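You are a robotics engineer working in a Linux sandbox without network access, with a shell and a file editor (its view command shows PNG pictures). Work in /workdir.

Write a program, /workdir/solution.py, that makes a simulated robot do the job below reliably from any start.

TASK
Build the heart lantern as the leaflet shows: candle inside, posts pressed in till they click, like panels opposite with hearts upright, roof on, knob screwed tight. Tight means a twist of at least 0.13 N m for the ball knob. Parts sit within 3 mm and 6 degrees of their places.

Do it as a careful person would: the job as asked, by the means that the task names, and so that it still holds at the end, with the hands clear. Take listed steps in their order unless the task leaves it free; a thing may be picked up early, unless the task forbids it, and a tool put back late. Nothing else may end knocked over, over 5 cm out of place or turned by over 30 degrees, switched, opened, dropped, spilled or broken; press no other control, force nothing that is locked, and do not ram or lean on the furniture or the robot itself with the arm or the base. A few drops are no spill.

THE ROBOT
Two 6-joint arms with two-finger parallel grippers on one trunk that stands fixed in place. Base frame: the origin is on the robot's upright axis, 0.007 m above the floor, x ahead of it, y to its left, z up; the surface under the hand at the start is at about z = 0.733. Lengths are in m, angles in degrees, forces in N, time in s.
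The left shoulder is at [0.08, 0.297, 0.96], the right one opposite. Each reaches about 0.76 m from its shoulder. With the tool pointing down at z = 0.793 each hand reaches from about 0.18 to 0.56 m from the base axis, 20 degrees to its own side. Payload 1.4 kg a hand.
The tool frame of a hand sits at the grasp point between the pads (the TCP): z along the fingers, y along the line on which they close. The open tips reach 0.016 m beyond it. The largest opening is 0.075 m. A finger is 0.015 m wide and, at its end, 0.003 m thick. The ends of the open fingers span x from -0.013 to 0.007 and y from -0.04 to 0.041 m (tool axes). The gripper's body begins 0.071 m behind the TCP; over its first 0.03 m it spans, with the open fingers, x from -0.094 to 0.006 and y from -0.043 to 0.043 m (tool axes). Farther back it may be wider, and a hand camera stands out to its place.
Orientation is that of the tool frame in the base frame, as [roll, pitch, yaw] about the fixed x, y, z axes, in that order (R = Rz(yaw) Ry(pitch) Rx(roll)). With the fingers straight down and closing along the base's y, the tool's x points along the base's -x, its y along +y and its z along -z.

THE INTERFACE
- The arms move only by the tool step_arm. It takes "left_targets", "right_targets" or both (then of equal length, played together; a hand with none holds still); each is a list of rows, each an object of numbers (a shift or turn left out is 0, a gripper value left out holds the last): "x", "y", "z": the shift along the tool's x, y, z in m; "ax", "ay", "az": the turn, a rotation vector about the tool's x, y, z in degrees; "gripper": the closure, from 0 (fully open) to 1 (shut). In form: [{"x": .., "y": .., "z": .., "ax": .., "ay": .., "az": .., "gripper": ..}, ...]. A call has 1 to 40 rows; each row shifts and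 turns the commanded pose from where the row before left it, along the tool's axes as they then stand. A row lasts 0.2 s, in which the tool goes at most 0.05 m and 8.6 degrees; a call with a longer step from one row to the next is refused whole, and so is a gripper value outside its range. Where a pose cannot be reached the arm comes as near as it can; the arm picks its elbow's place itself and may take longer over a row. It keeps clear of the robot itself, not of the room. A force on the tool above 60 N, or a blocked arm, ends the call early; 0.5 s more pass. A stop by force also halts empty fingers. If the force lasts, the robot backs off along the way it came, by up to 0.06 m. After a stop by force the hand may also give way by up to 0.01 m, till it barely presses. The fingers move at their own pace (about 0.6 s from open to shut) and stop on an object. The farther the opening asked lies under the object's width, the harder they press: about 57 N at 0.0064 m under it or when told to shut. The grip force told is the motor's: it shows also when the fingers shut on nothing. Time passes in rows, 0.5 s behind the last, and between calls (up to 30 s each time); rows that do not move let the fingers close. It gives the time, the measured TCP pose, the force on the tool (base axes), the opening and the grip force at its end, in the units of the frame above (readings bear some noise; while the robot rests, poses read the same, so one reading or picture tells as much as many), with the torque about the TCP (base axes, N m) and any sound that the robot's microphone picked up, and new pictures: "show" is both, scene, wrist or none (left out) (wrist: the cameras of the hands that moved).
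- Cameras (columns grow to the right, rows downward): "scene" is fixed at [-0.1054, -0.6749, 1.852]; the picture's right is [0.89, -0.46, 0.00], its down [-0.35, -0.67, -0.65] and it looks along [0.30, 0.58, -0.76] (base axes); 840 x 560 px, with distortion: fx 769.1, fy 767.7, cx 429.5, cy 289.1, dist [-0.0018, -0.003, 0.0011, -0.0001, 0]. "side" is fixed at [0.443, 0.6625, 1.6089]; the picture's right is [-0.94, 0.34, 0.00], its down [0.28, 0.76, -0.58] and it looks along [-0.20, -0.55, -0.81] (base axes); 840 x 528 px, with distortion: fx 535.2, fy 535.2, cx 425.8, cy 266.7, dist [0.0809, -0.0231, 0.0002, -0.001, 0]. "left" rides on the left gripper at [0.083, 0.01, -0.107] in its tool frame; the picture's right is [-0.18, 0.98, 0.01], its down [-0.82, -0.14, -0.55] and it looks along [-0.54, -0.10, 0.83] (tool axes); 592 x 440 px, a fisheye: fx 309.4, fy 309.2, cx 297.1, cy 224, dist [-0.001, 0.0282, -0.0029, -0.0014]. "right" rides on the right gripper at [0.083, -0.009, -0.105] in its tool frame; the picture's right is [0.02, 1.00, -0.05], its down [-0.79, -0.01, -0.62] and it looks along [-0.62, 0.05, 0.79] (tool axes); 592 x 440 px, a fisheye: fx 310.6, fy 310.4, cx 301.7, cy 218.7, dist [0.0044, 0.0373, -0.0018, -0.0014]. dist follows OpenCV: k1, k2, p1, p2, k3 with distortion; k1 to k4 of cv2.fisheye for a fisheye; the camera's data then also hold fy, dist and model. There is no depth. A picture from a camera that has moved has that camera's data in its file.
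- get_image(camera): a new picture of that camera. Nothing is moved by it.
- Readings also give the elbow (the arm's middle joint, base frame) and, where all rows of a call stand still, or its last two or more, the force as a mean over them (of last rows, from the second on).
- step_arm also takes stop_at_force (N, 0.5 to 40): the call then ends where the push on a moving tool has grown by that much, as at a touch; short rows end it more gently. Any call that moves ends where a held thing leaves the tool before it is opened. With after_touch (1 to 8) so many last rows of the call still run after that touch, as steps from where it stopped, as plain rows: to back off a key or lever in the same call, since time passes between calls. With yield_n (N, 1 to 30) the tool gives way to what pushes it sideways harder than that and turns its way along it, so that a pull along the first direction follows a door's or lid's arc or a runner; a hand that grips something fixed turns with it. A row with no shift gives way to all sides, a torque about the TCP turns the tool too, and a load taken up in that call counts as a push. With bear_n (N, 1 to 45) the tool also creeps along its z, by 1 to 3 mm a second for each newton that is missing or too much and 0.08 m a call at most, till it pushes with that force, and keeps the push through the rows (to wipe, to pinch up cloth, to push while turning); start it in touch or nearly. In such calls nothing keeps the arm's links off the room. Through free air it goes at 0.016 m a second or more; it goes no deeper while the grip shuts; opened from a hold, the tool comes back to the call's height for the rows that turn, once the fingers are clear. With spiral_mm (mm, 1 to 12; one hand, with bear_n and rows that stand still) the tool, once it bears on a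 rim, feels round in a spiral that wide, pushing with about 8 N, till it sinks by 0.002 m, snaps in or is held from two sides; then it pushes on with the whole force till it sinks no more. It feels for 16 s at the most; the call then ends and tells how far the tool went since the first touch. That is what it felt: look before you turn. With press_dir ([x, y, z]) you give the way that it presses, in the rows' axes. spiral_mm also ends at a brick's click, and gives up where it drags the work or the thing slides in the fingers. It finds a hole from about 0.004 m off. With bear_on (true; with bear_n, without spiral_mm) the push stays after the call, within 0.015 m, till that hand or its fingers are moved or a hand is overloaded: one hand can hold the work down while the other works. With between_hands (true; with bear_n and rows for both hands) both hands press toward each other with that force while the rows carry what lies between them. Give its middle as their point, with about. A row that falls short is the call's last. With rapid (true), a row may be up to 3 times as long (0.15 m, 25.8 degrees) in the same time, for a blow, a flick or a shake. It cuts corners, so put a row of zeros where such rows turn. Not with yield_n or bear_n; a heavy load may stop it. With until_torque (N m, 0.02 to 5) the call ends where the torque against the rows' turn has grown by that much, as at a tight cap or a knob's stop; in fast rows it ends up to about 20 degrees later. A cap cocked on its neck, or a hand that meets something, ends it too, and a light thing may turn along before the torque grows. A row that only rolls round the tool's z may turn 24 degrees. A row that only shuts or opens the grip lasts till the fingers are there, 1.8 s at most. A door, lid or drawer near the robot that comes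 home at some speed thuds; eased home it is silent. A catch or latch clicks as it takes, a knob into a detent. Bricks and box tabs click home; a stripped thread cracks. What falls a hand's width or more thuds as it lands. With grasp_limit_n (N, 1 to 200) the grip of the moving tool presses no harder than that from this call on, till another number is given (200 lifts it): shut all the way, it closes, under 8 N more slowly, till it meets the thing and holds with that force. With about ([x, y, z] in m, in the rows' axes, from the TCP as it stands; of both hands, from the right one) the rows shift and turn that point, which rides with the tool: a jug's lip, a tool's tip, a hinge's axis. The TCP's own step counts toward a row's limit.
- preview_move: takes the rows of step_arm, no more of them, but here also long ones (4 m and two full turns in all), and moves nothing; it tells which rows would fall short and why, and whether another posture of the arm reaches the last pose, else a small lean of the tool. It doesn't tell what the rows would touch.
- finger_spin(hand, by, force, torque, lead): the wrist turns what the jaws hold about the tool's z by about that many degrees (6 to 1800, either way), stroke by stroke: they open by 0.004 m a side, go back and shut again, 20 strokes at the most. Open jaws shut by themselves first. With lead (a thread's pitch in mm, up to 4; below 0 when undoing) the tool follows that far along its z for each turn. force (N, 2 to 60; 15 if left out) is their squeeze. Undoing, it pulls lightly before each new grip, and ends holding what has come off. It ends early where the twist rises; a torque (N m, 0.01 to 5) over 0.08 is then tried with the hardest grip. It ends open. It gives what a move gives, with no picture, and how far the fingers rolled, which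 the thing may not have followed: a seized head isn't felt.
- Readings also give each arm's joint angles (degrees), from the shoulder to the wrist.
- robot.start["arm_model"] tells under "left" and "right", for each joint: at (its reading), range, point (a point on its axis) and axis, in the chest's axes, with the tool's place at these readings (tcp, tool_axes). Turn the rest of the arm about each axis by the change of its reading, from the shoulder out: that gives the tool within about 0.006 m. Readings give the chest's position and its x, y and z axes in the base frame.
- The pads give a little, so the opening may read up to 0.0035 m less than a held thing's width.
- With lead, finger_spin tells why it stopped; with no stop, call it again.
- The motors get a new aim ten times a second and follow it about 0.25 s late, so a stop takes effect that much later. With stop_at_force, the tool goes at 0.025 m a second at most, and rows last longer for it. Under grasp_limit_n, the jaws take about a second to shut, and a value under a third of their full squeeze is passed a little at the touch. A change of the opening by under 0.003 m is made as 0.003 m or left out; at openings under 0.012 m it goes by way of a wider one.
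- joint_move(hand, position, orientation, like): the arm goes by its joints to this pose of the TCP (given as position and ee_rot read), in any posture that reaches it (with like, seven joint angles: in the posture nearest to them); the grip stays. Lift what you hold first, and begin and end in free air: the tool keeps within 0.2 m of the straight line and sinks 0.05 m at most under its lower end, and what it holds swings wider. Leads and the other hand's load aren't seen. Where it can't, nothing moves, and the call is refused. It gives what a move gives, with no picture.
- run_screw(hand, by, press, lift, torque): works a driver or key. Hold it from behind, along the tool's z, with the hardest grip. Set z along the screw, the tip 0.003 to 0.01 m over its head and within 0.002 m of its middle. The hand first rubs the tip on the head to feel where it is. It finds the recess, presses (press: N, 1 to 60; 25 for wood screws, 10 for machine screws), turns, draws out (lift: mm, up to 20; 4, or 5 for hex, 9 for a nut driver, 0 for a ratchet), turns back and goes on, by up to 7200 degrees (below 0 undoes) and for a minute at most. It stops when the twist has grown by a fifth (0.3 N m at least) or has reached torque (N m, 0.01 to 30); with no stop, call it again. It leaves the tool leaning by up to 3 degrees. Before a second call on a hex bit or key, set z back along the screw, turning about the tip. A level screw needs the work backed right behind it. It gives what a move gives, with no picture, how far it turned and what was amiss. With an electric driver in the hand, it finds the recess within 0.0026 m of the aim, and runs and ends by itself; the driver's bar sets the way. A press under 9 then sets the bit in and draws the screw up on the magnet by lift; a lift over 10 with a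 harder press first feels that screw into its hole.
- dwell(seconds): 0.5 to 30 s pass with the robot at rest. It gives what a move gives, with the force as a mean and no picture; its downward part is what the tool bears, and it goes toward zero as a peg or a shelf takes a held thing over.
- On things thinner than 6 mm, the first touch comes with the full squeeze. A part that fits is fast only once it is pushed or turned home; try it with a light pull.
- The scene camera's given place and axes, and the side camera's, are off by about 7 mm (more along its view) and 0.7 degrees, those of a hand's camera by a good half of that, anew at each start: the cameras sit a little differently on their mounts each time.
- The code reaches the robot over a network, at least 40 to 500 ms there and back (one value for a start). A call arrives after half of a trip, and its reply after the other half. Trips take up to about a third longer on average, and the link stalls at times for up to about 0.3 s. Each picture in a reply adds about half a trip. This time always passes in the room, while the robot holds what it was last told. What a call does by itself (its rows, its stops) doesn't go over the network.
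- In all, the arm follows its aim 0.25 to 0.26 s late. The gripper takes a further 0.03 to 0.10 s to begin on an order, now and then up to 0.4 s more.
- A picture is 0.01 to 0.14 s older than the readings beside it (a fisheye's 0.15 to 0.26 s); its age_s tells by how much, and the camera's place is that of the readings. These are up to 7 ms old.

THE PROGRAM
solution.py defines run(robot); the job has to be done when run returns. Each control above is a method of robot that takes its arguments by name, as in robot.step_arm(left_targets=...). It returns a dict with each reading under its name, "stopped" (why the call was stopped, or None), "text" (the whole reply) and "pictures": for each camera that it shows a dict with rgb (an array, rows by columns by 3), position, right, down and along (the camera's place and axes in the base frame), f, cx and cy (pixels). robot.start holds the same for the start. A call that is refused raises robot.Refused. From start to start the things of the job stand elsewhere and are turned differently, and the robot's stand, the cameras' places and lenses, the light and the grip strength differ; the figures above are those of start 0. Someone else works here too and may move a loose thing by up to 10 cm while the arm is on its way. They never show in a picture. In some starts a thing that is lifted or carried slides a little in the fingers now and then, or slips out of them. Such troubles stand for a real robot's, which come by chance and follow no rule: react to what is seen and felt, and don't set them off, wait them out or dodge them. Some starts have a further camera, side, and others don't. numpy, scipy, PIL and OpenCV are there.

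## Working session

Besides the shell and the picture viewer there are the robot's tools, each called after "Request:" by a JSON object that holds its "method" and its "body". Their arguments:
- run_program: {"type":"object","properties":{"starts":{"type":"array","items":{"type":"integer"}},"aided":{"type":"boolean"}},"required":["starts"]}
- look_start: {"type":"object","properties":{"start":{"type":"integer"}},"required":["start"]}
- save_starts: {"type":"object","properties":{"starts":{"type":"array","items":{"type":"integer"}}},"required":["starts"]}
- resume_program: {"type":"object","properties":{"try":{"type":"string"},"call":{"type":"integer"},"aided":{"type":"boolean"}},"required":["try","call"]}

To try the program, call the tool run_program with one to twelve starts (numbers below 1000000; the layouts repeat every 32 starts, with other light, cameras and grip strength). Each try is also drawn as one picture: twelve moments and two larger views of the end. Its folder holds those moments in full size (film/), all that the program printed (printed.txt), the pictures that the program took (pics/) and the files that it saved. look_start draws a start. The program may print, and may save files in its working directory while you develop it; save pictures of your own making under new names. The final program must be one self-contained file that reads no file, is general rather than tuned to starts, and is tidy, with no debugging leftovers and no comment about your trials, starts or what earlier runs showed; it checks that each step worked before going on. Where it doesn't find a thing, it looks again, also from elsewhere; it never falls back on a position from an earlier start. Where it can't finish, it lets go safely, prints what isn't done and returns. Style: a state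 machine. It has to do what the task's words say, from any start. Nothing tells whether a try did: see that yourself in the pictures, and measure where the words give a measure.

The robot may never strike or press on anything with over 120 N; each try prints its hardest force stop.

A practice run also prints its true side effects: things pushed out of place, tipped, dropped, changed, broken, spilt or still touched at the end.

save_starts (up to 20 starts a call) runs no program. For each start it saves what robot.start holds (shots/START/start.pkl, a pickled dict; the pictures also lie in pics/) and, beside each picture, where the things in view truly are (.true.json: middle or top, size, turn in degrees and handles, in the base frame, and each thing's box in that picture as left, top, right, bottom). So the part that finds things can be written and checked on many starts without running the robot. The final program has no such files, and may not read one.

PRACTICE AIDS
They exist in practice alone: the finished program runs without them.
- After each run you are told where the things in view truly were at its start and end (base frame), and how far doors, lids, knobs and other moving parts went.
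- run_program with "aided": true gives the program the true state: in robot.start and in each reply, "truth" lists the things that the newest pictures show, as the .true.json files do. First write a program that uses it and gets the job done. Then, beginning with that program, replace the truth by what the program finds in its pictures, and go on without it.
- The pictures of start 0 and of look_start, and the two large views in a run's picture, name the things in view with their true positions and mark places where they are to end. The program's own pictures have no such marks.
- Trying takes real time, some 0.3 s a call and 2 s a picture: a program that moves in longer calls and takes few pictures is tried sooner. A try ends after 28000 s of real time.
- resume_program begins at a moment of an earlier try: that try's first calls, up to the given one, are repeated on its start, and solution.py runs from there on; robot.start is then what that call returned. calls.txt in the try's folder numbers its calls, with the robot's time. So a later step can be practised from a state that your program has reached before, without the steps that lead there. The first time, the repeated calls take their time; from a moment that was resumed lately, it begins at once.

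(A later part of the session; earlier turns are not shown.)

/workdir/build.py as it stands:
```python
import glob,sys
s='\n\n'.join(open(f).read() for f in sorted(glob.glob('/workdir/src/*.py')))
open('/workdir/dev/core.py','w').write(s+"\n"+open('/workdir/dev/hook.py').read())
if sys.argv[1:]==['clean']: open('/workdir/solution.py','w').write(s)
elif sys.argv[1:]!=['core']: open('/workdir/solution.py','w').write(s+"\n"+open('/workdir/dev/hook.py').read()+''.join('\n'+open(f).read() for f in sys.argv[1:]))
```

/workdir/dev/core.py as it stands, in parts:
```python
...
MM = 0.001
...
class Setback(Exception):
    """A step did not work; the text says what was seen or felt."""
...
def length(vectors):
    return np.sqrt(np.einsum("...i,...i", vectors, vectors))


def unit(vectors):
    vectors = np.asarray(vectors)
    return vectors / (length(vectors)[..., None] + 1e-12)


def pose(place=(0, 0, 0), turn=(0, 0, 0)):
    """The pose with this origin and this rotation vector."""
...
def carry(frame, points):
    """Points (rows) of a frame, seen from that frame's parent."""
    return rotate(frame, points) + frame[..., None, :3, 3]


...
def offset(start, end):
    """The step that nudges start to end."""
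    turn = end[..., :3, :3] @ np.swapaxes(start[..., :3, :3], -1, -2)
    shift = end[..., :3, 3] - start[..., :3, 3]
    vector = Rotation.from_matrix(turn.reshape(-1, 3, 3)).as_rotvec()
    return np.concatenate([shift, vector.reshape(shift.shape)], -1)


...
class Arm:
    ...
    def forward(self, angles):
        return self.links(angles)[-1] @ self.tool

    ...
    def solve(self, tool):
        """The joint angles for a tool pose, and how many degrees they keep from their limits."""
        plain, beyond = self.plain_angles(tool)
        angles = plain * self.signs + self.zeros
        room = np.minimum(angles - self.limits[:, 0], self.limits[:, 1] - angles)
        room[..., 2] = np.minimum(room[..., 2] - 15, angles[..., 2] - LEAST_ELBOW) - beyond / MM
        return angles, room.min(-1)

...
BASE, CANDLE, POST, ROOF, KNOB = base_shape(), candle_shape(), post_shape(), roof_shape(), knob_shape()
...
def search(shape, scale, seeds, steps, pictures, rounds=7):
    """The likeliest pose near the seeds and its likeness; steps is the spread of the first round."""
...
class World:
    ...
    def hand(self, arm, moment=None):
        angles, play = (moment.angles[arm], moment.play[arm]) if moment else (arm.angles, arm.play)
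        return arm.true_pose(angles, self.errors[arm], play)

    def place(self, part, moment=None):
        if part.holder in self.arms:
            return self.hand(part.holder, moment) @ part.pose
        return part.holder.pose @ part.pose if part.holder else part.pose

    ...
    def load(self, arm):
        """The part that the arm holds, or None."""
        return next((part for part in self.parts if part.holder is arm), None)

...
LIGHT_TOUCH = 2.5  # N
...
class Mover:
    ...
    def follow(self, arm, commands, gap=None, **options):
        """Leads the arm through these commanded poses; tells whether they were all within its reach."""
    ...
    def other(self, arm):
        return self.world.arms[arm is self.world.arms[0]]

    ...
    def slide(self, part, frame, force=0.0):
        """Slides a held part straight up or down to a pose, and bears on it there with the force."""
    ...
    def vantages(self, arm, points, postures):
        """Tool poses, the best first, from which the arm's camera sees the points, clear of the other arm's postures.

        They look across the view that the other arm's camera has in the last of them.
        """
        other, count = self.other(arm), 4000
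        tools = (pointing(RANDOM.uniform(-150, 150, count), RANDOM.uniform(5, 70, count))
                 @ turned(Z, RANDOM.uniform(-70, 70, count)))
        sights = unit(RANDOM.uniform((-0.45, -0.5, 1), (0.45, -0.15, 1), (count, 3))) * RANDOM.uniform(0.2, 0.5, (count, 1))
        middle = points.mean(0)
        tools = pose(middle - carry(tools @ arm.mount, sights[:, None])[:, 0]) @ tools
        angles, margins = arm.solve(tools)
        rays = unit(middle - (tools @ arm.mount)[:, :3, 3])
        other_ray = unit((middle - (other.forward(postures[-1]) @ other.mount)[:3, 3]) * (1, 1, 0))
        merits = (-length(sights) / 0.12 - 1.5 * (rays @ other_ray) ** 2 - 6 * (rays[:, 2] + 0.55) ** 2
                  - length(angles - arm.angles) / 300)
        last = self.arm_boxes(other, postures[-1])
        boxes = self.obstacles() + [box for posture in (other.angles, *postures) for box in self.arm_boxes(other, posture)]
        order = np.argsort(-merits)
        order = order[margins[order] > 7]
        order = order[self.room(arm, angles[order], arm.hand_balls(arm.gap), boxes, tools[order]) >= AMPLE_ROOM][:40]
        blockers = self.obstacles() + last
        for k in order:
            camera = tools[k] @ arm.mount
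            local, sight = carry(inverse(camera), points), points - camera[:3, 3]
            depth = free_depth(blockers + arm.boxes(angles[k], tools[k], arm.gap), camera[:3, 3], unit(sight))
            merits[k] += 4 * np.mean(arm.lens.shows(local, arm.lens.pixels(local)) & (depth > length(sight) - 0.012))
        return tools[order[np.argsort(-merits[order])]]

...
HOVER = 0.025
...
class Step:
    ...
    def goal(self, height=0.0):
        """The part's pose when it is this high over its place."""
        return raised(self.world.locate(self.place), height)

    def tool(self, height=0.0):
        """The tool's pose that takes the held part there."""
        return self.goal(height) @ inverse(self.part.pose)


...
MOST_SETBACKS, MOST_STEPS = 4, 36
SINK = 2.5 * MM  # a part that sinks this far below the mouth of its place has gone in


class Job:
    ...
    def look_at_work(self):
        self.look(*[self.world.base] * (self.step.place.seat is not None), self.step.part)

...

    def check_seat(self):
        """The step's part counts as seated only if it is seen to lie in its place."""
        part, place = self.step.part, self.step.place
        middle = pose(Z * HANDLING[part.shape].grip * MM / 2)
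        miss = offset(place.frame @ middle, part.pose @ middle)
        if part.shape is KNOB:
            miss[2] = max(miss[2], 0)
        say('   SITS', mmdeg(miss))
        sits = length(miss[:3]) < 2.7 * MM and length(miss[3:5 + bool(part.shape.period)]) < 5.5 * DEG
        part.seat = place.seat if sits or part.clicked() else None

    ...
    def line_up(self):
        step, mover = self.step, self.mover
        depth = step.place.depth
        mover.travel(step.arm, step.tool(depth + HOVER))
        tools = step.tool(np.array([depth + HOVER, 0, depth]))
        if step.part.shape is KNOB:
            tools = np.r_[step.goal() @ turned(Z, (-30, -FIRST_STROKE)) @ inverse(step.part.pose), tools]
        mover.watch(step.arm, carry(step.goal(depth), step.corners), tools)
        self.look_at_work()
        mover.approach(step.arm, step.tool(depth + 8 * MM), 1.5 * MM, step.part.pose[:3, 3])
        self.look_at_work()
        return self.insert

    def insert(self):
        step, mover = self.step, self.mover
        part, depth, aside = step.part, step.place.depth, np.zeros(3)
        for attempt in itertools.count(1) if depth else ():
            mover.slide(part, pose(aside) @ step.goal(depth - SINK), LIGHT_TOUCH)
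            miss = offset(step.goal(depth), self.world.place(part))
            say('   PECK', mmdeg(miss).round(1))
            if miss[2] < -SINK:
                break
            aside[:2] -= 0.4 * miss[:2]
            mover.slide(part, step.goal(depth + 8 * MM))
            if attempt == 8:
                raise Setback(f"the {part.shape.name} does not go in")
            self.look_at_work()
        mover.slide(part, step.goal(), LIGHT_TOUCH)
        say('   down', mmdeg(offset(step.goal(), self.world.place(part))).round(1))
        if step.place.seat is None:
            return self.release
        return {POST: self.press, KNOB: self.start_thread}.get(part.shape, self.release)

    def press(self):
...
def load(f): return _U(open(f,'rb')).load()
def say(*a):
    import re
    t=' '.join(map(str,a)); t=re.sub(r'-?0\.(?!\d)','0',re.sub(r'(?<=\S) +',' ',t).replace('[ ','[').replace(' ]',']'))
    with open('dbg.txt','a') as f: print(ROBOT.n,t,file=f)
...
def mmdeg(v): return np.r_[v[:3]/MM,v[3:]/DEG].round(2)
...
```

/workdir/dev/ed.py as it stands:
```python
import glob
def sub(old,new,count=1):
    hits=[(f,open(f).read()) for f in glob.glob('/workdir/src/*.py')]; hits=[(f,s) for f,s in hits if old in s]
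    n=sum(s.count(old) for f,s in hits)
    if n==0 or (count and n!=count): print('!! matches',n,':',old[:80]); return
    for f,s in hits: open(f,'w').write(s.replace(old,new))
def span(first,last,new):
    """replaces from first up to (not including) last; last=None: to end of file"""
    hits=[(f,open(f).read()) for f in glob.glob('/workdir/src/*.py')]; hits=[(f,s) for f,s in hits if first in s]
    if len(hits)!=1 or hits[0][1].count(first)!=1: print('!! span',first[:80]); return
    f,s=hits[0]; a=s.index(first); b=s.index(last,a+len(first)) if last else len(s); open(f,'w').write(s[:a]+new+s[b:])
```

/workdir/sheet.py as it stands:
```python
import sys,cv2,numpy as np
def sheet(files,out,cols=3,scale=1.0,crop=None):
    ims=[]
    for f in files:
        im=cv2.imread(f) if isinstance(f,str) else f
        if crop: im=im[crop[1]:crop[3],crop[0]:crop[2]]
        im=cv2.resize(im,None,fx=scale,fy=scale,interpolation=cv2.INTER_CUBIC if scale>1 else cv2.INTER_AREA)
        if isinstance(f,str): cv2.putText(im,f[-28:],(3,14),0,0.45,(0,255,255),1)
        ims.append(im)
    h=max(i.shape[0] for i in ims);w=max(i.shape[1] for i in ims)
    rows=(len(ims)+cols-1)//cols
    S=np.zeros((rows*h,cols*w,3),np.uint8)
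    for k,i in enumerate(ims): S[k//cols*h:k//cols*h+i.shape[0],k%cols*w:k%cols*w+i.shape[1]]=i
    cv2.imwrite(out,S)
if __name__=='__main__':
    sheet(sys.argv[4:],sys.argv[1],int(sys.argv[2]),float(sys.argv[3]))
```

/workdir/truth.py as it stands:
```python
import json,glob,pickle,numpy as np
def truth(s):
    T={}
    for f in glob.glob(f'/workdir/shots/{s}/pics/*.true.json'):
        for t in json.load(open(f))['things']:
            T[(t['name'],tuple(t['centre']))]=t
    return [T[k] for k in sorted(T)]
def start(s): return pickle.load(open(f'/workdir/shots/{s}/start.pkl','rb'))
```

```bash
cd /workdir && cat src/50_world.py
```

```text
# ---------------------------------------------------------------- what is known

KIT = (BASE, CANDLE, *[POST] * 4, *PANELS * 2, ROOF, KNOB, POST_RACK, PANEL_RACK)
TABLE = grid(np.arange(0.13, 0.76, 0.005), np.arange(-0.66, 0.66, 0.005), (0,))
PLATFORM = Box(pose(), (-0.1, -0.41, 0.79), (0.164, 0.41, 0.868))
TORSO = [PLATFORM, Box(pose(), (-0.11, -0.06, 0.8), (0.02, 0.06, 1.7)),
         *(Box(pose((0.08, y, 0)), (0, 0, 0.87), (0.015, 0, 1.06), pad=0.05) for y in (0.297, -0.297))]
ROUGH_LEVEL = 0.748
RECOGNISED = 0.35  # the least likeness of a part that is found
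DOUBTFUL, CONFIRMED, SURE = 0.45, 0.55, 0.85  # shares of a part's edges that lie on edges in the pictures


class Part:
    """A thing of the kit. Its pose counts from its holder (an arm's tool, the base or a rack), if any."""

    def __init__(self, shape, columns):
        self.shape, self.columns = shape, columns
        self.forget()

    def forget(self):
        self.pose = self.holder = self.seat = None
        self.axis = Z  # the ball knob looks the same however it has rolled; this is its axis within its pose
        self.fast = self.shape not in (POST, KNOB)  # a post has yet to click, the knob to be tightened

    def clicked(self):
        return self.shape is POST and self.fast


class Moment:
    """Pictures, and how both arms stood when they were taken."""

    def __init__(self, arms, pictures):
        self.pictures = pictures
        self.angles = {arm: arm.angles for arm in arms}
        self.gaps = {arm: arm.gap for arm in arms}
        self.play = {arm: np.zeros(6) for arm in arms}


class World:
    """One joint estimate of the kit's scale, the arms' errors and the parts' poses."""

    def __init__(self, arms):
        self.arms = arms
        count = len(ERROR_MEAN)
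        self.columns = {arm: slice(1 + k * count, 1 + (k + 1) * count) for k, arm in enumerate(arms)}
        first = 1 + 2 * count
        self.parts = [Part(shape, slice(first + 6 * k, first + 6 * k + 6)) for k, shape in enumerate(KIT)]
        self.base = self.parts[0]
        self.scale = 1.0
        self.errors = {arm: ERROR_MEAN.copy() for arm in arms}
        self.first_doubt = np.diag(np.r_[0.06, ERROR_SIZE, ERROR_SIZE, np.full(6 * len(KIT), 0.01)] ** 2)
        self.doubt = self.first_doubt.copy()
        self.level = ROUGH_LEVEL
        self.board = None
        self.fences = []
        self.surveyed = False

    def known(self):
        return [part for part in self.parts if part.pose is not None]

    def kind(self, *shapes):
        return [part for part in self.parts if part.shape in shapes]

    def rack(self, part):
        """The rack for this kind of part, if there is one and it has been found."""
        return next((rack for rack in self.known() if rack.shape is RACKS.get(part.shape)), None)

    def assembly(self, carrier):
        """The shape of a part together with all that stand on it."""
        shape = copy.deepcopy(carrier.shape)
        for part in self.known():
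            if part.holder is carrier:
                shape.include(part.shape, part.pose / (1, 1, 1, self.scale * MM))
        return shape

    def locate(self, place):
        return place.frame if place.seat is None else self.base.pose @ place.frame

    def hand(self, arm, moment=None):
        angles, play = (moment.angles[arm], moment.play[arm]) if moment else (arm.angles, arm.play)
        return arm.true_pose(angles, self.errors[arm], play)

    def place(self, part, moment=None):
        if part.holder in self.arms:
            return self.hand(part.holder, moment) @ part.pose
        return part.holder.pose @ part.pose if part.holder else part.pose

    def reading_for(self, arm, tool, rounds=3):
        """What the arm has to read for its tool to be truly there."""
        reading = tool
        for _ in range(rounds):
            angles = arm.solve(reading)[0]
            reading = tool @ inverse(arm.true_pose(angles, self.errors[arm], arm.play)) @ arm.forward(angles)
        return reading

    def load(self, arm):
        """The part that the arm holds, or None."""
        return next((part for part in self.parts if part.holder is arm), None)

    def command_for(self, arm, reading, force=0.0):
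        """The command under which the soft arm carries its load at this reading and presses down with the force."""
        angles, part = arm.solve(reading)[0], self.load(arm)
        heights = arm.true_pose(angles[..., None, :] + np.eye(7, 6) * 0.01, self.errors[arm])[..., 2, 3]
        sag = (heights[..., 6:] - heights[..., :6]) / (0.01 * DEG) / STIFFNESS
        force = np.asarray(force)[..., None] - (part.shape.weight * self.scale ** 3 if part else 0)
        return reading @ inverse(arm.forward(angles)) @ arm.forward(angles + force * sag)

    def put(self, part, frame, steps, holder=None):
        """Takes a part to be at this pose, whatever was known of it."""
        part.pose, part.holder = frame, holder
        self.doubt[part.columns] = self.doubt[:, part.columns] = 0
        self.loosen(part, steps)

    def loosen(self, part, steps):
        self.doubt[part.columns, part.columns] += steps @ steps.T + 1e-10 * np.eye(6)

    def part_boxes(self, part, frame):
        size = self.scale * MM
        return [Box(frame, *np.multiply(solid, size), part.shape.pad * size) for solid in part.shape.solids]

    def blockers(self, moment, but=None):
        boxes = [PLATFORM]
        for arm in self.arms:
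            boxes += arm.boxes(moment.angles[arm], self.hand(arm, moment), moment.gaps[arm])
        for part in self.known():
            if but is None or but not in (part, part.holder):
                boxes += self.part_boxes(part, self.place(part, moment))
        return boxes

    def views(self, moments, but=None):
        """The moments' pictures, each with its camera's pose and the depth to all known things but one."""
        for moment in moments:
            boxes = self.blockers(moment, but)
            for picture in moment.pictures:
                picture.camera = self.hand(picture.arm, moment) @ picture.arm.mount
                picture.block(boxes)
        return [picture for moment in moments for picture in moment.pictures]

    def fit(self, moments, reaches=(6, 4, 3, 2, 2), hints=None):
        """Updates the estimate so that the parts' edges fall on those in the pictures.

        Each round looks for edges within its reach, in pixels. With hints (for each picture,
        a pose in its camera's axes) the base is drawn toward those instead.
        Returns for each part the share of its visible edges that agree with the pictures (1 if it is hidden).
        """
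        size = len(self.doubt)
        prior = block_diag(np.linalg.inv(self.doubt), np.diag(np.tile(JOINT_PLAY ** -2.0, 2 * len(moments))))
        plays = {key: slice(size + 6 * k, size + 6 * k + 6)
                 for k, key in enumerate(itertools.product(moments, self.arms))}
        moved = np.r_[np.zeros(size), np.concatenate([moment.play[arm] for moment, arm in plays])]
        for reach in reaches:
            curvature, pull = prior.copy(), -prior @ moved
            hits = {part: [] for part in self.parts}
            for moment in moments:
                holders = {arm: self.hand_rates(arm, moment, plays[moment, arm], len(moved)) for arm in self.arms}
                holders[None] = pose(), 0
                holders.update({part: (part.pose, lever(part.pose[:3, 3]) @ np.eye(len(moved))[part.columns])
                                for part in self.known() if part.shape in CARRIERS})
                for part, rates, misses, weights, chain, agree in self.evidence(moment, holders, reach, hints):
                    curvature += chain.T @ (rates.T * weights @ rates) @ chain
                    pull += chain.T @ (rates.T @ (weights * misses))
                    hits[part].extend(agree)
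            step = np.linalg.solve(curvature, pull)
            moved += step
            self.scale += step[0]
            for arm in self.arms:
                self.errors[arm] = self.errors[arm] + step[self.columns[arm]]
            for part in self.known():
                part.pose = nudged(part.pose, step[part.columns])
            for (moment, arm), columns in plays.items():
                moment.play[arm] = moved[columns].copy()
        self.doubt = np.linalg.inv(curvature)[:size, :size]
        self.doubt = (self.doubt + self.doubt.T) / 2
        for part in self.parts:
            if part.holder in hits:
                hits[part.holder] += hits[part]
        self.hits = hits
        return {part: np.mean(agree) if len(agree) >= 10 else 1 for part, agree in hits.items()}

    def hand_rates(self, arm, moment, play_columns, width):
        """The hand's pose, and its step about the base frame's origin for each unknown."""
        trials = self.errors[arm] + np.r_[np.zeros((1, len(ERROR_MEAN))), np.eye(len(ERROR_MEAN)) * 1e-5]
        tools = arm.true_pose(moment.angles[arm], trials, moment.play[arm])
        rates = np.zeros((6, width))
        rates[:, self.columns[arm]] = lever(tools[0, :3, 3]) @ offset(tools[0], tools[1:]).T / 1e-5
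        rates[:, play_columns] = rates[:, self.columns[arm]][:, :6]
        return tools[0], rates

    def visible(self, moment, picture):
        """For each part in sight: which of its edges show, and their points and directions in the camera's axes."""
        camera, lens, parts = self.hand(picture.arm, moment) @ picture.arm.mount, picture.lens, self.known()
        outlines = [outline(part.shape.edges, self.scale, inverse(camera) @ self.place(part, moment)) for part in parts]
        points = np.concatenate([points for points, _, _ in outlines])
        free = free_depth(self.blockers(moment), camera[:3, 3], rotate(camera, unit(points))) > length(points) - 2 * MM
        free = np.split(free & lens.shows(points, lens.pixels(points)), np.cumsum([len(part.shape.edges) for part in parts]))
        for part, (points, directions, facing), seen in zip(parts, outlines, free):
            seen = seen & facing
            if seen.sum() >= 6:
                yield part, seen, points[seen].astype(float), directions[seen]

    def align(self, moment):
        """Tries each arm's joints a little off their readings, till its picture roughly fits the things on the table."""
        for picture in moment.pictures:
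            arm, plays = picture.arm, moment.play[picture.arm][None]
            camera = self.hand(arm, moment) @ arm.mount
            edges = np.vstack([np.zeros((0, 6))] + [np.c_[carry(camera, points), rotate(camera, directions)]
                                                    for part, _, points, directions in self.visible(moment, picture)
                                                    if part.holder not in self.arms])
            if len(edges) < 40:
                continue
            edges = np.float32(edges[::len(edges) // 200 + 1])
            for count in range(5):
                plays = np.r_[plays, np.resize(plays, (150, 6)) + RANDOM.standard_normal((150, 6)) * 0.35 * 0.65 ** count]
                inward = np.float32(inverse(arm.true_pose(moment.angles[arm], self.errors[arm], plays) @ arm.mount))
                match, seen = picture.edge_match(carry(inward, edges[:, :3]), rotate(inward, edges[:, 3:]))
                scores = (match * seen).sum(1) / (seen.sum(1) + 1) - 0.1 * length(plays)
                plays = plays[np.argsort(-scores)[:8]]
            if scores.max() > 0.4:
                moment.play[arm] = plays[0]
            picture.aligned = scores.max(), length(plays[0])

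    def evidence(self, moment, holders, reach, hints):
        """For each part in each picture: its edges' misses, and how they hang on the unknowns."""
        for picture in moment.pictures:
            tool, camera_rates = holders[picture.arm]
            camera, lens = tool @ picture.arm.mount, picture.lens
            for part, seen, points, directions in self.visible(moment, picture):
                parent, parent_rates = holders[part.holder]
                frame = parent @ part.pose
                pixels = lens.pixels(points)
                normals = unit(lens.pixels(points + directions * 1e-4) - pixels)[:, ::-1] * (-1, 1)
                slopes = np.stack([((lens.pixels(points + axis * 1e-5) - pixels) * normals).sum(1) / 1e-5
                                   for axis in camera[:3, :3]], 1)
                if hints:
                    hinted = lens.pixels(outline(part.shape.edges, 1, hints[picture])[0][seen])
                    misses, contrast = ((hinted - pixels) * normals).sum(1), 4
                else:
                    misses, contrast = picture.nearest_edges(pixels, normals, reach)
                weights = (np.minimum(contrast / 10, 1) ** 2 / (1 + (4 * misses / reach) ** 2)
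                           / (0.4 ** 2 + (0.4 * MM * length(slopes)) ** 2))
                arms = rotate(frame, part.shape.edges[seen, :3] * MM)
                growth = (carry(camera, points) - frame[:3, 3]) / self.scale
                rates = np.c_[slopes, np.cross(frame[:3, 3] + arms * self.scale, slopes), (growth * slopes).sum(1)]
                chain = np.r_[parent_rates - camera_rates, np.eye(1, camera_rates.shape[1])]
                chain[:6, part.columns] = lever(frame[:3, 3]) @ np.kron(np.eye(2), parent[:3, :3])
                yield part, rates, misses, weights, chain, (np.abs(misses) < 0.6 + 0.2 * MM * length(slopes)) & (contrast > 2.5)

    def saved(self, moment):
        return self.scale, dict(self.errors), self.doubt.copy(), dict(moment.play), [part.pose for part in self.parts]

    def restore(self, saved, moment):
        self.scale, self.errors, self.doubt, moment.play, poses = map(copy.copy, saved)
        for part, frame in zip(self.parts, poses):
            part.pose = frame

    def update(self, moment, watched):
        """Takes in new pictures; watched gives, for the parts that matter now, how they may have moved.

        Returns those of them that are not there.
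        """
        for arm in self.arms:
            self.doubt[self.columns[arm], self.columns[arm]] += np.diag((0.01 * ERROR_SIZE) ** 2)
        for part in self.known():
            self.loosen(part, watched.get(part, spread((0.2, 0.2, 0.05), (0.01, 0.01, 0.1))))
        self.align(moment)
        before = self.saved(moment)
        agreement = self.fit([moment])
        missing = []
        for part, steps in watched.items():
            part.score = agreement[part], 0
            present = agreement[part] > SURE
            for width in (4, 12):
                if present:
                    break
                frame, fitted = self.place(part, moment), self.saved(moment)
                parent = frame @ inverse(part.pose)
                other, score = search(self.assembly(part), self.scale, frame[None],
                                      width * np.kron(np.eye(2), parent[:3, :3]) @ steps,
                                      self.views([moment], but=part), rounds=6 + width // 3)
                self.restore(before, moment)
                part.pose = inverse(parent) @ other
                self.loosen(part, width / 2 * steps)
                jumped = self.saved(moment)
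                second = self.fit([moment], (4, 3, 2, 2))
                part.score = agreement[part], second[part], score, width
                if second[part] > agreement[part] + 0.05:
                    before, agreement = jumped, second
                else:
                    self.restore(fitted, moment)
                present = agreement[part] > DOUBTFUL and (part.shape in CARRIERS or score > RECOGNISED - 0.1)
            if not present:
                missing.append(part)
        if missing:
            self.restore(before, moment)
        for arm in self.arms:
            arm.play = moment.play[arm]
        if self.base.holder is None:
            self.level = self.base.pose[2, 3]
        return missing

    def calibrate(self, moments):
        """Finds the base in each picture by itself, and from that the arms' errors."""
        found = {}
        for moment in moments:
            picture, = self.views([moment])
            frame = detect(BASE, 1, TABLE + Z * self.level, [picture], tilt=1.5)[0]
            steps = spread(1.5, 1.5)
            steps[:3, 2] = (frame[:3, 3] - picture.camera[:3, 3]) * 0.04
            frame, score = search(BASE, 1, frame[None], steps, [picture])
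            if score > RECOGNISED:
                found[moment] = frame
        if len(found) < 4:
            raise Setback("the base is not in sight")
        frames = np.array(list(found.values()))
        middle = frames[length(frames[:, None, :2, 3] - frames[:, :2, 3]).sum(1).argmin()]
        hints = {}
        for moment, frame in found.items():
            if length(frame[:2, 3] - middle[:2, 3]) < 0.08:
                frame = frame @ turned(Z, 90 * np.round((heading(middle) - heading(frame)) / 90))
                hints[moment.pictures[0]] = inverse(moment.pictures[0].camera) @ frame
        moments = [moment for moment in found if moment.pictures[0] in hints]
        self.put(self.base, pose((*middle[:2, 3], self.level)) @ turned(Z, heading(middle)),
                 spread((40, 40, 10), (0, 0, 10)))
        doubt = self.doubt.copy()
        self.fit(moments, (400, 100, 30, 10, 10), hints)
        self.doubt = doubt.copy()
        self.fit(moments, (8, 5, 3, 2))
        self.doubt = doubt
        self.level = self.base.pose[2, 3]

    def confirm(self, moments):
        """Forgets the parts that new pictures do not show where they were."""
        for moment in moments:
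            self.align(moment)
        for part in self.known():
            if part.holder is None:
                self.loosen(part, spread((2, 2, 0.3), (part.shape.wobble, part.shape.wobble, 1.5)))
        before = self.saved(moments[0])
        agreement = self.fit(moments)
        self.restore(before, moments[0])
        say('CONFIRM', *[f'{p.shape.name[:2]}{"*" * (p.holder is self.base)}{agreement[p] * 100:.0f}' for p in self.known()])
        if self.base.pose is None or (agreement[self.base] < DOUBTFUL and self.base.holder is None):
            self.find_base(moments)
            agreement.update({part: 1 for part in self.parts if part.holder is self.base})
        gone = [part for part in self.parts[1:]
                if part.holder not in self.arms and agreement[part] < (CONFIRMED if part.seat is None else DOUBTFUL / 2)]
        for part in self.parts:
            if part in gone or part.holder in gone:
                part.forget()

    def find_base(self, moments):
        """Finds the base anew, with all that is built on it."""
        base, shape = self.base, self.assembly(self.base)
        pictures = self.views(moments, but=base)
        found = [detect(shape, self.scale, TABLE + Z * self.level, pictures)]
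        if base.pose is not None:
            frame, score = search(shape, self.scale, base.pose[None], spread((8, 8, 1), (0, 0, 4)), pictures, rounds=9)
            found.append((frame, score + 0.02))
        frame, score = max(found, key=lambda pair: pair[1])
        say('BASE', [round(s, 2) for f, s in found], base.pose is not None and mmdeg(offset(base.pose, frame)))
        self.put(base, frame, spread(3, (0.1, 0.1, 2)))

    def find_on_base(self, part, moments, seeds):
        frame, score = search(part.shape, self.scale, seeds, spread(2, 3 * (part.shape is not KNOB)), self.views(moments))
        say('ONBASE', round(score, 2))
        if score > RECOGNISED - 0.05:
            self.put(part, inverse(self.base.pose) @ frame, spread(2, 2 * (part.shape is not KNOB)), self.base)

    def find(self, part, moments, spots):
        """Looks for a part that stands loose on one of the spots."""
        spots = spots + Z * (self.level + 8 * MM * (part.shape in RACKS))
        others = [self.part_boxes(other, self.place(other))[0] for other in self.known()
                  if {part.shape, other.shape}.isdisjoint(RACKS.values())]
        for box in others:
            spots = spots[box.distance(spots + Z * 10 * MM) > 8 * MM]
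        frame, score = detect(part.shape, self.scale, spots, self.views(moments))
        part.score = score
        middle = self.part_boxes(part, frame)[0].frame[None, :3, 3]
        if score > RECOGNISED - 0.1 * (part.shape in CARRIERS) and all(box.distance(middle) > 3 * MM for box in others):
            tilt = 2.5 * part.shape.wobble
            self.put(part, frame, spread(4, (tilt, tilt, 4)))

    def find_hole(self, knob, moments):
        """Takes the held knob's axis from where its hole is seen, or else from where it may be hidden."""
        votes = 0.01 * WAYS[:, :3, 2] @ knob.axis
        for moment in moments:
            for picture in self.views([moment], but=knob):
                frame, score = search(KNOB, self.scale, self.place(knob, moment)[None], spread(3, 0), [picture])
                votes += hole_votes(self.scale, frame, picture) * (score > RECOGNISED)
                say('   ball', picture.arm.name, round(score, 2), mmdeg(offset(self.place(knob, moment), frame))[:3], hole_votes(self.scale, frame, picture).max().round(2))
        say('HOLE', knob.axis, WAYS[votes.argmax(), :3, 2], lean(WAYS[votes.argmax()]).round(), votes.max().round(2))
        knob.axis = WAYS[votes.argmax(), :3, 2]

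    def find_board(self, moments):
        """The board that the kit lies on, as a flat box whose x points away from the robot."""
        blue = evidence_at("board", TABLE + Z * self.level, self.views(moments)) > 0.5
        mask = np.uint8(blue | (length(TABLE - self.place(self.base)[:3, 3] * (1, 1, 0)) < BASE_HALF * MM))
        mask = cv2.morphologyEx(mask.reshape(len(np.unique(TABLE[:, 0])), -1), cv2.MORPH_OPEN, np.ones((4, 4)))
        middle, size, angle = cv2.minAreaRect(np.float32(TABLE[mask.ravel() > 0, :2]))
        quarters = round(angle / 90)
        half = np.r_[np.roll(size, quarters), 0] / 2
        self.board = Box(pose((*middle, self.level)) @ turned(Z, angle - 90 * quarters), -half, half)

    def find_loose(self, moments):
        """Finds the board and every part whose place is not known."""
        self.find_board(moments)
        near = TABLE[self.board.distance(TABLE + Z * self.level) < 0.04]
        for spots, part in itertools.product((near, TABLE), self.parts):
            if part.pose is None:
                self.find(part, moments, spots)
        self.fit(moments, (6, 5, 4, 3, 2, 2))
        loose = [part for part in self.known() if part.holder is None]
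        far = max([self.board.half[0]] + [(self.board.inward @ part.pose)[0, 3] for part in loose]) + 0.06
        self.fences = [Box(self.board.frame @ pose(X * far) @ turned(Y, 36), (0, -0.6, 0), (0.3, 0.6, 0.33))]
        for part in loose:
            self.settle(part, part.pose)
        self.surveyed = True

    def settle(self, part, frame):
        """Takes a part to stand at this pose: on the table, or in its rack and then moving with that."""
        rack, tilt = self.rack(part), part.shape.wobble
        if rack and self.part_boxes(rack, rack.pose)[0].distance(frame[None, :3, 3]) < 4 * MM:
            self.put(part, inverse(rack.pose) @ frame, spread(1, (tilt, tilt, 2)), rack)
        elif part.holder:
            self.put(part, frame, spread(1, (tilt, tilt, 1)))
        if part is self.base:
            self.level = frame[2, 3]


def calibrate_camera(arm, pictures):
    """Takes the camera's place on the hand, and its white balance, from the wide open fingers."""
    picture = Picture(arm, np.mean([picture.rgb for picture in pictures], 0).astype(np.uint8))
    steps = spread(3, 0.2, arm.mount[:3, 3])
    frame = search(FINGERS, 1, pose(grid(*[np.arange(-9, 10, 1.5) * MM] * 3)), steps / 4, [picture])[0]

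    def pixels(numbers, ahead=0.0):
        points = (FINGERS.edges[:, :3] + FINGERS.edges[:, 3:6] * ahead) * MM
        return arm.lens.pixels(carry(inverse(arm.mount) @ nudged(pose(), steps @ numbers), points))

    numbers = np.linalg.solve(steps, offset(pose(), frame))
    for reach in (4, 3, 2, 2):
        here = pixels(numbers)
        normals = unit(pixels(numbers, 0.1) - here)[:, ::-1] * (-1, 1)
        misses, contrast = picture.nearest_edges(here, normals, reach)
        weights = 3 * np.minimum(contrast / 10, 1) ** 2 / (1 + (4 * misses / reach) ** 2)
        rates = np.array([((pixels(numbers + step) - here) * normals).sum(1) / 0.01 for step in np.eye(6) * 0.01])
        numbers += np.linalg.solve(rates * weights @ rates.T + np.eye(6), rates @ (weights * misses) - numbers)
    arm.mount = inverse(nudged(pose(), steps @ numbers)) @ arm.mount
    backs = grid((8,), (-48, -45, -42, 42, 45, 48), np.arange(-54, -34, 3)) * MM
    arm.lens.white = np.median(picture.sample(picture.tint, carry(inverse(arm.mount), backs))[0], 0)[:2]
```

```bash
cd /workdir && cat > /tmp/d.py <<'E'
import glob,re,collections,numpy as np
D=collections.defaultdict(list);P=collections.defaultdict(list)
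for f in sorted(glob.glob('runs/03[0-9]_*/dbg.txt')):
    name=None
    for l in open(f):
        m=re.search(r'PLAN (\w+)',l)
        if m: name=m.group(1); name='panel' if name in('pink','grey') else name; seat='None' not in l
        m=re.search(r'(down|PECK) \[(.*)\]',l)
        if m and name and seat:
            v=[float(x) for x in m.group(2).split()]
            (D if m.group(1)=='down' else P)[name].append((v,f[5:18],l.split()[0]))
for n in D:
    z=np.array([v[0][2] for v in D[n]]); print(n,'down',len(z),np.percentile(z,[0,5,50,95,100]).round(1),[(v[0],v[1],v[2]) for v in D[n] if v[0][2]>3.5])
    z=np.array([v[0][2] for v in P[n]]); print(n,'peck',len(z),np.histogram(z,np.arange(-10,4))[0])
E
python3 /tmp/d.py; awk '$1>=238 && $1<=281' runs/035_start1050/dbg.txt | cut -c1-200 | tail -22
```

```text
candle down 40 [-0.5 -0.   0.4  1.   1.4] []
candle peck 44 [ 0  0  0  2 26 12  0  0  0  0  3  1  0]
post down 156 [-0.4  0.1  0.7  1.3  7.6] [([-0.9, 0.8, 7.6, 0.1, -0.1, 0.1], '035_start1050', '266')]
post peck 165 [32 35 23 28 13  1  1  0  1  8  0  0  0]
panel down 141 [-1.  -0.7 -0.2  0.7 87.8] [([0.7, -0.7, 5.5, -0.2, -0.4, 0.2], '033_start1008', '538'), ([-2.6, -42.2, 56.6, -9.1, -1.1, 1.3], '035_start1030', '420'), ([3.5, 4.9, 87.8, 1.6, -5.6, -1.3], '035_start1030', '454')]
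panel peck 148 [ 9 48 40 18  4  1  0  0  1  6  0  0  0]
roof down 33 [-1.1 -1.  -0.2  0.3  1.4] []
roof peck 33 [5 9 5 4 6 3 0 0 0 0 0 0 0]
knob down 35 [-1.4 -1.2 -0.2  0.9  1.8] []
knob peck 74 [ 0  0  0  0  2 20  9  1  1  1  4 35  1]
250    gap 0.018 18.8 53.8
254   look post rack [0.96 0] [0.3 -0.3 0 0 0 0.2] post [0.83 0.74 0.6 4.] [-0.5 0 -0.2 0 -0.1 0] al [0.8 0.2] [0.76 0] 
254 STATE line_up
259   look base [0.8 0.8 0.51 4.] [0.3 -0.8 -0.1 0 0 0] post [0.92 0] [-0.7 0.1 1.2 -0.1 -0.7 0] al [0.77 0.11] [0.73 0.06] 
264   look base [0.78 0.77 0.49 4.] [0 0.2 0.1 0 0 0] post [0.87 0] [-0.1 0 0.4 0 -0.3 0] al [0.72 0.09] [0.75 0.13] 
264 STATE insert
265    PECK [-0.5 -0.4 -3.8 -0.2 0.1 0.2]
266    down [-0.9 0.8 7.6 0.1 -0.1 0.1]
266 STATE press
267        6 [1.3 2.2 6.1] [-0.4 0.5 -0.8 -0.1 0.3 0.1]
268        9 [-0.4 -0.4 9.4] [-1.7 1.2 -2.6 -0.2 0.4 0.5]
269        12 [0.3 1. 10.7] [-1.9 0.8 -3.8 -0.2 0.6 0.3]
270        15 [0.5 1.8 14.7] [-2. -0.7 -5. -0.5 0.8 0.4]
271        18 [0.8 2.2 17.3] [-3.5 -0.1 -6. -0.4 0.9 0.5]
272        21 [0.8 1. 18.] [-5.5 -0.5 -9.3 -0.9 1.2 0.7]
272    pressed 21 False
273 STATE release
279   look base [0.78 0.77 0.48 4.] [0 -0.1 0 0 0 0] post [0.79 0.75 0.5 4.] [-1.1 1. 0.2 -0.1 0.4 -0.1] al [0.75 0.06] [0.67 0] 
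279    SITS [-0.02 0.26 8.52 0.08 0.04 -0.33]
281 STATE choose
281 PLAN post left seat 0 tilt 15 -0.0
281 STATE reach
```

```bash
cd /workdir && cat dev/cmp.py | head -70; cat dev/x.py; ls runs/035_start1030/st | tr '\n' ' ' | cut -c1-600
```

```text
import sys; sys.path.insert(0,'/workdir/dev'); sys.path.insert(0,'/workdir')
from core import *
import core
from truth import truth,start
from sheet import sheet
def tname(t): 
    n=t['name']; return n if 'rack' in n else n.split()[-1]
def tpose(t): return pose([*t['centre'][:2],(t['foot_top_z'][0]*2+t['centre'][2]-t['size'][2]/2)/3])@turned(Z,t['yaw'])
def compare(w,tr):
    out=[]
    for p in w.parts:
        n=p.shape.name; k=n if 'rack' in n else n.split()[-1]; c=[tpose(t) for t in tr if tname(t)==k]
        sc=getattr(p,'score',1)
        if p.pose is None: out.append(f'{n} {sc:.2f} MISSING'); continue
        if not c: out.append(f'{n} {sc:.2f} ?'); continue
        T=min(c,key=lambda T:length(T[:3,3]-p.pose[:3,3])); d=(p.pose[:3,3]-T[:3,3])/MM; per=p.shape.period
        if p is w.base: d0=d
        else: d=d-d0
        out.append(f"{n[:6]} {sc:.2f} ({d[0]:.0f},{d[1]:.0f},{d[2]:.0f}|{((heading(p.pose)-heading(T)+per/2)%per-per/2) if per else 0:.0f},{lean(p.pose):.1f})")
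    return ' '.join(out).replace('-0,','0,').replace('-0|','0|')
def calls(d):
    f=open(d+'/log.pkl','rb'); L=[]
    while True:
        try: L.append(pickle.load(f))
        except EOFError: return L
import glob
from PIL import Image
def state_at(d,n):
    return load([f for f in sorted(glob.glob(d+'/st/*.pkl')) if int(f.split('/')[-1].split('_')[0])<=n][-1])
def pic_at(d,n,L):
    fs=sorted((f for f in glob.glob(d+'/pics/*.png') if '/000_' not in f),key=lambda f:int(f.split('/')[-1].split('_')[0]))
    return np.array(Image.open(fs[sum(c[0]=='get_image' for c in L[:n])]).convert('RGB'))
def moment_at(d,n,j,L):
    """the look that ended with call n"""
    for a in j.arms: a.read(L[n-2][2])
    return Moment(j.arms,[Picture(a,pic_at(d,n-1+k,L)) for k,a in enumerate(j.arms)])
def state_at(d,n):
    fs=sorted(glob.glob(d+'/st/*.pkl'),key=lambda f:(int(f.split('/')[-1].split('_')[0]),os.path.getmtime(f)))
    return load([f for f in fs if int(f.split('/')[-1].split('_')[0])<=n][-1])
def tour_at(d,n,j,L):
    """the tour that ended at call n"""
    ms=[]
    for k in range(n,0,-1):
        if L[k][0]=='get_image':
            if L[k-1][0]=='get_image' or len(ms)==16: break
            for a in j.arms: a.read(L[k-1][2])
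            ms.insert(0,Moment(j.arms,[Picture(j.arms[L[k][1]['camera']=='right'],pic_at(d,k,L))]))
    return ms
core.say=print
def _run(robot):
    job=Job(robot); drive(job,job.survey)
000_survey.pkl 050_choose.pkl 050_reach.pkl 055_take.pkl 068_line_up.pkl 078_insert.pkl 080_release.pkl 088_choose.pkl 088_reach.pkl 093_take.pkl 104_line_up.pkl 114_insert.pkl 116_press.pkl 123_release.pkl 131_choose.pkl 131_reach.pkl 136_take.pkl 144_press.pkl 153_release.pkl 161_choose.pkl 161_reach.pkl 166_take.pkl 177_line_up.pkl 187_insert.pkl 189_press.pkl 196_release.pkl 204_choose.pkl 204_reach.pkl 209_take.pkl 216_press.pkl 228_release.pkl 236_choose.pkl 236_reach.pkl 241_take.pkl 252_line_up.pkl 264_insert.pkl 266_press.pkl 273_release.pkl 281_choose.pkl 281_reach.pkl 286_take.pkl 2
```

```bash
cd /workdir && export OMP_NUM_THREADS=1 OPENBLAS_NUM_THREADS=1 && cp -r src v/src_ctx6 && cat > t40.py <<'E'
# watcher's view in the runs: |ray.y| and distance at each insert
import sys; sys.path.insert(0,'dev')
from cmp import *
import collections
R=collections.defaultdict(list)
for f in sorted(glob.glob(f'runs/{sys.argv[1]}_*/st/*_insert.pkl')):
    j=load(f); s=j.step; a=s.arm; o=j.mover.other(a)
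    mid=s.goal(s.place.depth)[:3,3]; v=mid-(j.world.hand(o)@o.mount)[:3,3]
    R[s.part.shape.name[-5:]].append((abs(unit(v)@j.world.hand(a)[:3,1]),length(v),unit(v)[2]))
for n,v in R.items():
    v=np.array(v); print(n,len(v),*[np.percentile(v[:,k],[0,5,25,50,95,100]).round(2) for k in range(3)])
E
python3 build.py core >/dev/null; python3 t40.py 035
```

```text
base 5 [0.03 0.17 0.73 0.81 0.85 0.86] [0.32 0.32 0.33 0.33 0.4  0.4 ] [-0.58 -0.58 -0.55 -0.53 -0.42 -0.42]
andle 12 [0.6  0.61 0.75 0.79 0.9  0.9 ] [0.29 0.3  0.32 0.35 0.41 0.43] [-0.6  -0.6  -0.57 -0.49 -0.3  -0.2 ]
post 49 [0.12 0.29 0.65 0.82 0.91 0.92] [0.25 0.28 0.31 0.33 0.41 0.44] [-0.69 -0.63 -0.54 -0.46 -0.37 -0.33]
panel 47 [0.02 0.14 0.77 0.84 0.92 0.99] [0.23 0.26 0.28 0.3  0.38 0.44] [-0.64 -0.55 -0.51 -0.46 -0.22 -0.11]
roof 11 [0.32 0.39 0.68 0.8  0.9  0.9 ] [0.27 0.27 0.29 0.32 0.37 0.38] [-0.62 -0.62 -0.49 -0.39 -0.32 -0.31]
knob 12 [0.27 0.42 0.58 0.81 0.94 0.94] [0.25 0.26 0.27 0.31 0.36 0.36] [-0.62 -0.53 -0.42 -0.31 -0.13 -0.11]
```

```bash
cd /workdir && export OMP_NUM_THREADS=1 OPENBLAS_NUM_THREADS=1 && cat > /tmp/e.py <<'E'
from ed import *
sub('''        They look across the view that the other arm's camera has in the last of them.
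''','''        They look at the side of the other hand, whose own camera sees what it holds edge on.
''')
sub('''        other_ray = unit((middle - (other.forward(postures[-1]) @ other.mount)[:3, 3]) * (1, 1, 0))
        merits = (-length(sights) / 0.12 - 1.5 * (rays @ other_ray) ** 2 - 6 * (rays[:, 2] + 0.55) ** 2
''','''        edgewise = 1 - np.abs(rays @ other.forward(postures[-1])[:3, 1])
        merits = (-length(sights) / 0.12 - 3.5 * edgewise ** 3 - 6 * (rays[:, 2] + 0.55) ** 2
''')
span('    def insert(self):','''        return {POST: self.press, KNOB: self.start_thread}.get(part.shape, self.release)
''','''    def insert(self):
        """Feels the part into its place; where it does not follow, it is drawn out and lined up anew."""
        step, mover = self.step, self.mover
        part, depth, aside = step.part, step.place.depth, np.zeros(3)
        for _ in range(8):
            mover.slide(part, pose(aside) @ step.goal(depth - SINK), LIGHT_TOUCH)
            miss = offset(step.goal(depth), self.world.place(part))
            say('   PECK', mmdeg(miss).round(1))
            if miss[2] < -SINK and self.lower():
                fastenings = {} if step.place.seat is None else {POST: self.press, KNOB: self.start_thread}
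                return fastenings.get(part.shape, self.release)
            aside[:2] -= 0.4 * miss[:2]
            mover.slide(part, step.goal(depth + 8 * MM))
            self.look_at_work()
        raise Setback(f"the {part.shape.name} does not go in")

    def set_down(self):
        self.mover.slide(self.step.part, self.step.goal(), LIGHT_TOUCH)
        return self.release
''')
sub('''        self.look_at_work()
        return self.insert
''','''        self.look_at_work()
        return self.insert if depth else self.set_down
''')
sub('''    def check_seat(self):''','''    def lower(self):
        """Lowers a part that has entered its place by stages; tells whether it is seen to follow."""
        step = self.step
        for height in np.unique(np.maximum(step.place.depth - STAGES, 0))[::-1]:
            self.mover.slide(step.part, step.goal(height), LIGHT_TOUCH)
            self.look_at_work()
            say('   down', mmdeg(offset(step.goal(height), self.world.place(step.part))).round(1))
            if offset(step.goal(height), self.world.place(step.part))[2] > 4 * MM:
                return False
        return True

    def check_seat(self):''')
sub('''SINK = 2.5 * MM  # a part that sinks this far below the mouth of its place has gone in
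''','''SINK = 2.5 * MM  # a part that sinks this far below the mouth of its place has gone in
STAGES = np.array([20, 60, 200]) * MM  # the depths at which it is looked at on its way down
''')
E
PYTHONPATH=dev python3 /tmp/e.py && python3 build.py core >/dev/null; cat > t41.py <<'E'
import sys; sys.path.insert(0,'dev')
from cmp import *
for f in sorted(glob.glob(f'runs/{sys.argv[1]}_*/st/*_insert.pkl')):
    j=load(f); s=j.step; a=s.arm; o=j.mover.other(a); d=s.place.depth
    mid=s.goal(d)[:3,3]; y=j.world.hand(a)[:3,1]; v=mid-(j.world.hand(o)@o.mount)[:3,3]
    if abs(unit(v)@y)<.45:
        T=j.mover.vantages(o,carry(s.goal(d),s.corners),a.solve(s.tool(np.array([d+HOVER,0,d])))[0])
        V=mid-(T[:6:2]@o.mount)[:,:3,3]
        print(f[9:26],s.part.shape.name,np.round([abs(unit(v)@y),length(v),unit(v)[2]],2),'->',len(T),np.c_[abs(unit(V)@y),length(V),unit(V)[:,2]].round(2).tolist())
E
python3 t41.py 035
```

```text
start1020/st/077_ base [ 0.03  0.38 -0.53] -> 40 [[0.33, 0.37, -0.51], [0.12, 0.35, -0.5], [0.41, 0.41, -0.67]]
start1020/st/149_ post [ 0.16  0.36 -0.59] -> 40 [[0.64, 0.46, -0.49], [0.44, 0.45, -0.47], [0.4, 0.46, -0.71]]
start1020/st/331_ pink panel [ 0.14  0.26 -0.28] -> 34 [[0.38, 0.25, -0.05], [0.17, 0.32, -0.53], [0.92, 0.3, -0.4]]
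start1020/st/405_ pink panel [ 0.14  0.28 -0.11] -> 1 [[0.22, 0.27, -0.27]]
start1020/st/476_ roof [ 0.32  0.38 -0.52] -> 40 [[0.33, 0.34, -0.48], [0.45, 0.29, -0.12], [0.48, 0.36, -0.19]]
start1021/st/445_ pink panel [ 0.14  0.35 -0.51] -> 40 [[0.93, 0.31, -0.37], [0.97, 0.28, -0.24], [0.94, 0.32, -0.27]]
start1024/st/674_ pink panel [ 0.41  0.36 -0.46] -> 40 [[0.48, 0.39, -0.4], [0.85, 0.31, -0.33], [0.92, 0.29, -0.2]]
start1028/st/226_ post [ 0.29  0.31 -0.56] -> 40 [[0.87, 0.3, -0.48], [0.92, 0.31, -0.38], [0.91, 0.32, -0.33]]
start1028/st/382_ post [ 0.39  0.33 -0.43] -> 28 [[0.41, 0.41, -0.48], [0.75, 0.44, -0.67], [0.47, 0.41, -0.29]]
start1028/st/569_ grey panel [ 0.44  0.29 -0.5 ] -> 40 [[0.58, 0.29, -0.41], [0.59, 0.32, -0.38], [0.85, 0.27, -0.18]]
start1030/st/114_ post [ 0.12  0.31 -0.41] -> 19 [[0.33, 0.26, -0.13], [0.32, 0.3, -0.15], [0.58, 0.41, -0.55]]
start1030/st/264_ post [ 0.36  0.35 -0.4 ] -> 40 [[0.87, 0.35, -0.47], [0.86, 0.36, -0.45], [0.4, 0.36, -0.36]]
start1030/st/418_ pink panel [ 0.02  0.31 -0.53] -> 40 [[0.31, 0.34, -0.39], [0.4, 0.35, -0.22], [0.33, 0.36, -0.24]]
start1030/st/452_ pink panel [ 0.22  0.31 -0.52] -> 40 [[0.68, 0.37, -0.34], [0.72, 0.41, -0.4], [0.7, 0.43, -0.44]]
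start1033/st/193_ post [ 0.42  0.34 -0.41] -> 40 [[0.79, 0.36, -0.56], [0.83, 0.38, -0.51], [0.38, 0.37, -0.38]]
start1036/st/431_ pink panel [ 0.13  0.3  -0.35] -> 40 [[0.55, 0.3, -0.16], [0.72, 0.31, -0.38], [0.72, 0.34, -0.48]]
start1036/st/504_ knob [ 0.27  0.27 -0.33] -> 40 [[0.75, 0.25, -0.22], [0.84, 0.29, -0.29], [0.8, 0.27, -0.19]]
start1050/st/188_ post [ 0.29  0.35 -0.54] -> 40 [[0.39, 0.36, -0.42], [0.69, 0.45, -0.66], [0.82, 0.46, -0.54]]
```

```bash
cd /workdir && cat dev/slides.py; for r in 031 033 035; do python3 dev/slides.py $r; done | cut -c1-700
```

```text
import glob,re,sys,numpy as np
for f in sorted(sum([glob.glob(f'/workdir/runs/{a}*/dbg.txt') for a in sys.argv[1:]],[])):
    st=''; out=[]
    for l in open(f):
        w=l.split()
        if len(w)>2 and w[1]=='STATE': st=w[2]
        if len(w)>2 and w[1]=='look' and st in('line_up','take','reach'):
            m=re.findall(r'([a-z ]+) \[[^\]]*\] \[([^\]]*)\]',l.split(' al ')[0])[-1]; v=np.array(m[1].split(),float)
            if np.linalg.norm(v[:3])>3.5 or np.linalg.norm(v[3:5])>2.5: out.append(f'{w[0]}:{st[:2]} {m[0].split()[-1]} [{m[1]}]')
    if out: print(f.split('/')[3],*out[:7])
031_start1001 185:ta post [-1.5 -2.2 -3.7 0.6 -1.1 -10.1] 368:ta post [-3. -2.1 -2.8 -0.6 1.5 -11.8] 377:ta post [-1.5 -2.8 -3.3 0.6 -1.5 -6.5] 386:ta post [2.4 0.9 -3.7 -0.6 -0.7 6.2]
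031_start1004 136:ta post [5.4 0.1 7.5 -0.3 0.1 -0.6] 398:re panel [3.4 1.5 0.2 0 -3.3 0]
031_start1006 439:li roof [1.1 0 6. 0.1 -0.7 0]
031_start4 363:li panel [2.2 0 6.9 0 -1.9 0] 400:li panel [-0.3 -1. 4.6 0.6 -1.2 0.6]
031_start5 441:ta knob [0.9 -1.2 -5.1 0 0 0] 464:ta knob [2.3 -0.1 -4. 0 0 0]
033_start1008 463:li panel [0.4 -0.1 6.4 0.1 -1.5 -0.1] 569:li panel [1.9 -0.3 7.7 0.1 -1.3 0] 628:re knob [-3.4 49.5 0.2 0 0 0]
033_start1013 524:re knob [-7. -9.6 2.5 0 0 0]
033_start1019 109:li post [0.9 0.7 -5.8 0.2 1. 0.5] 264:li panel [-1.9 -0.6 5.4 0.3 -1.8 0.2]
035_start1021 369:li panel [5.1 -0.2 2.6 0.1 0.4 0.1] 405:li panel [-5. 0.2 7. -0.1 -4.4 0.6] 536:re knob [6.2 44.7 -1.6 0 0 0]
035_start1023 361:li panel [3. 0.1 6.2 -0.2 -1.9 0] 414:re roof [-4. 1.6 -0.1 -0.2 0.3 0.1]
035_start1030 418:li panel [-4.7 -0.7 4.2 0.2 -2.8 0.1] 433:re panel [-4.3 3.4 -0.3 5.9 3.9 2.5] 448:li panel [-22.3 5.7 -36.9 -2. -21.9 1.3] 452:li panel [-6.6 -0.4 1. 0.1 -6.6 -0.3] 467:re panel [-7. -5.8 3.4 -8. 10.4 5.2]
035_start1032 501:ta panel [0.8 3.6 1.1 -2.4 -0.4 -0.2] 516:li panel [-3.4 0 2.4 0 1.6 0]
035_start1050 298:ta post [1.6 0.9 7.8 -0.7 0.1 -0.7] 598:li roof [3.1 0 3.2 -0.2 0.3 0]
```

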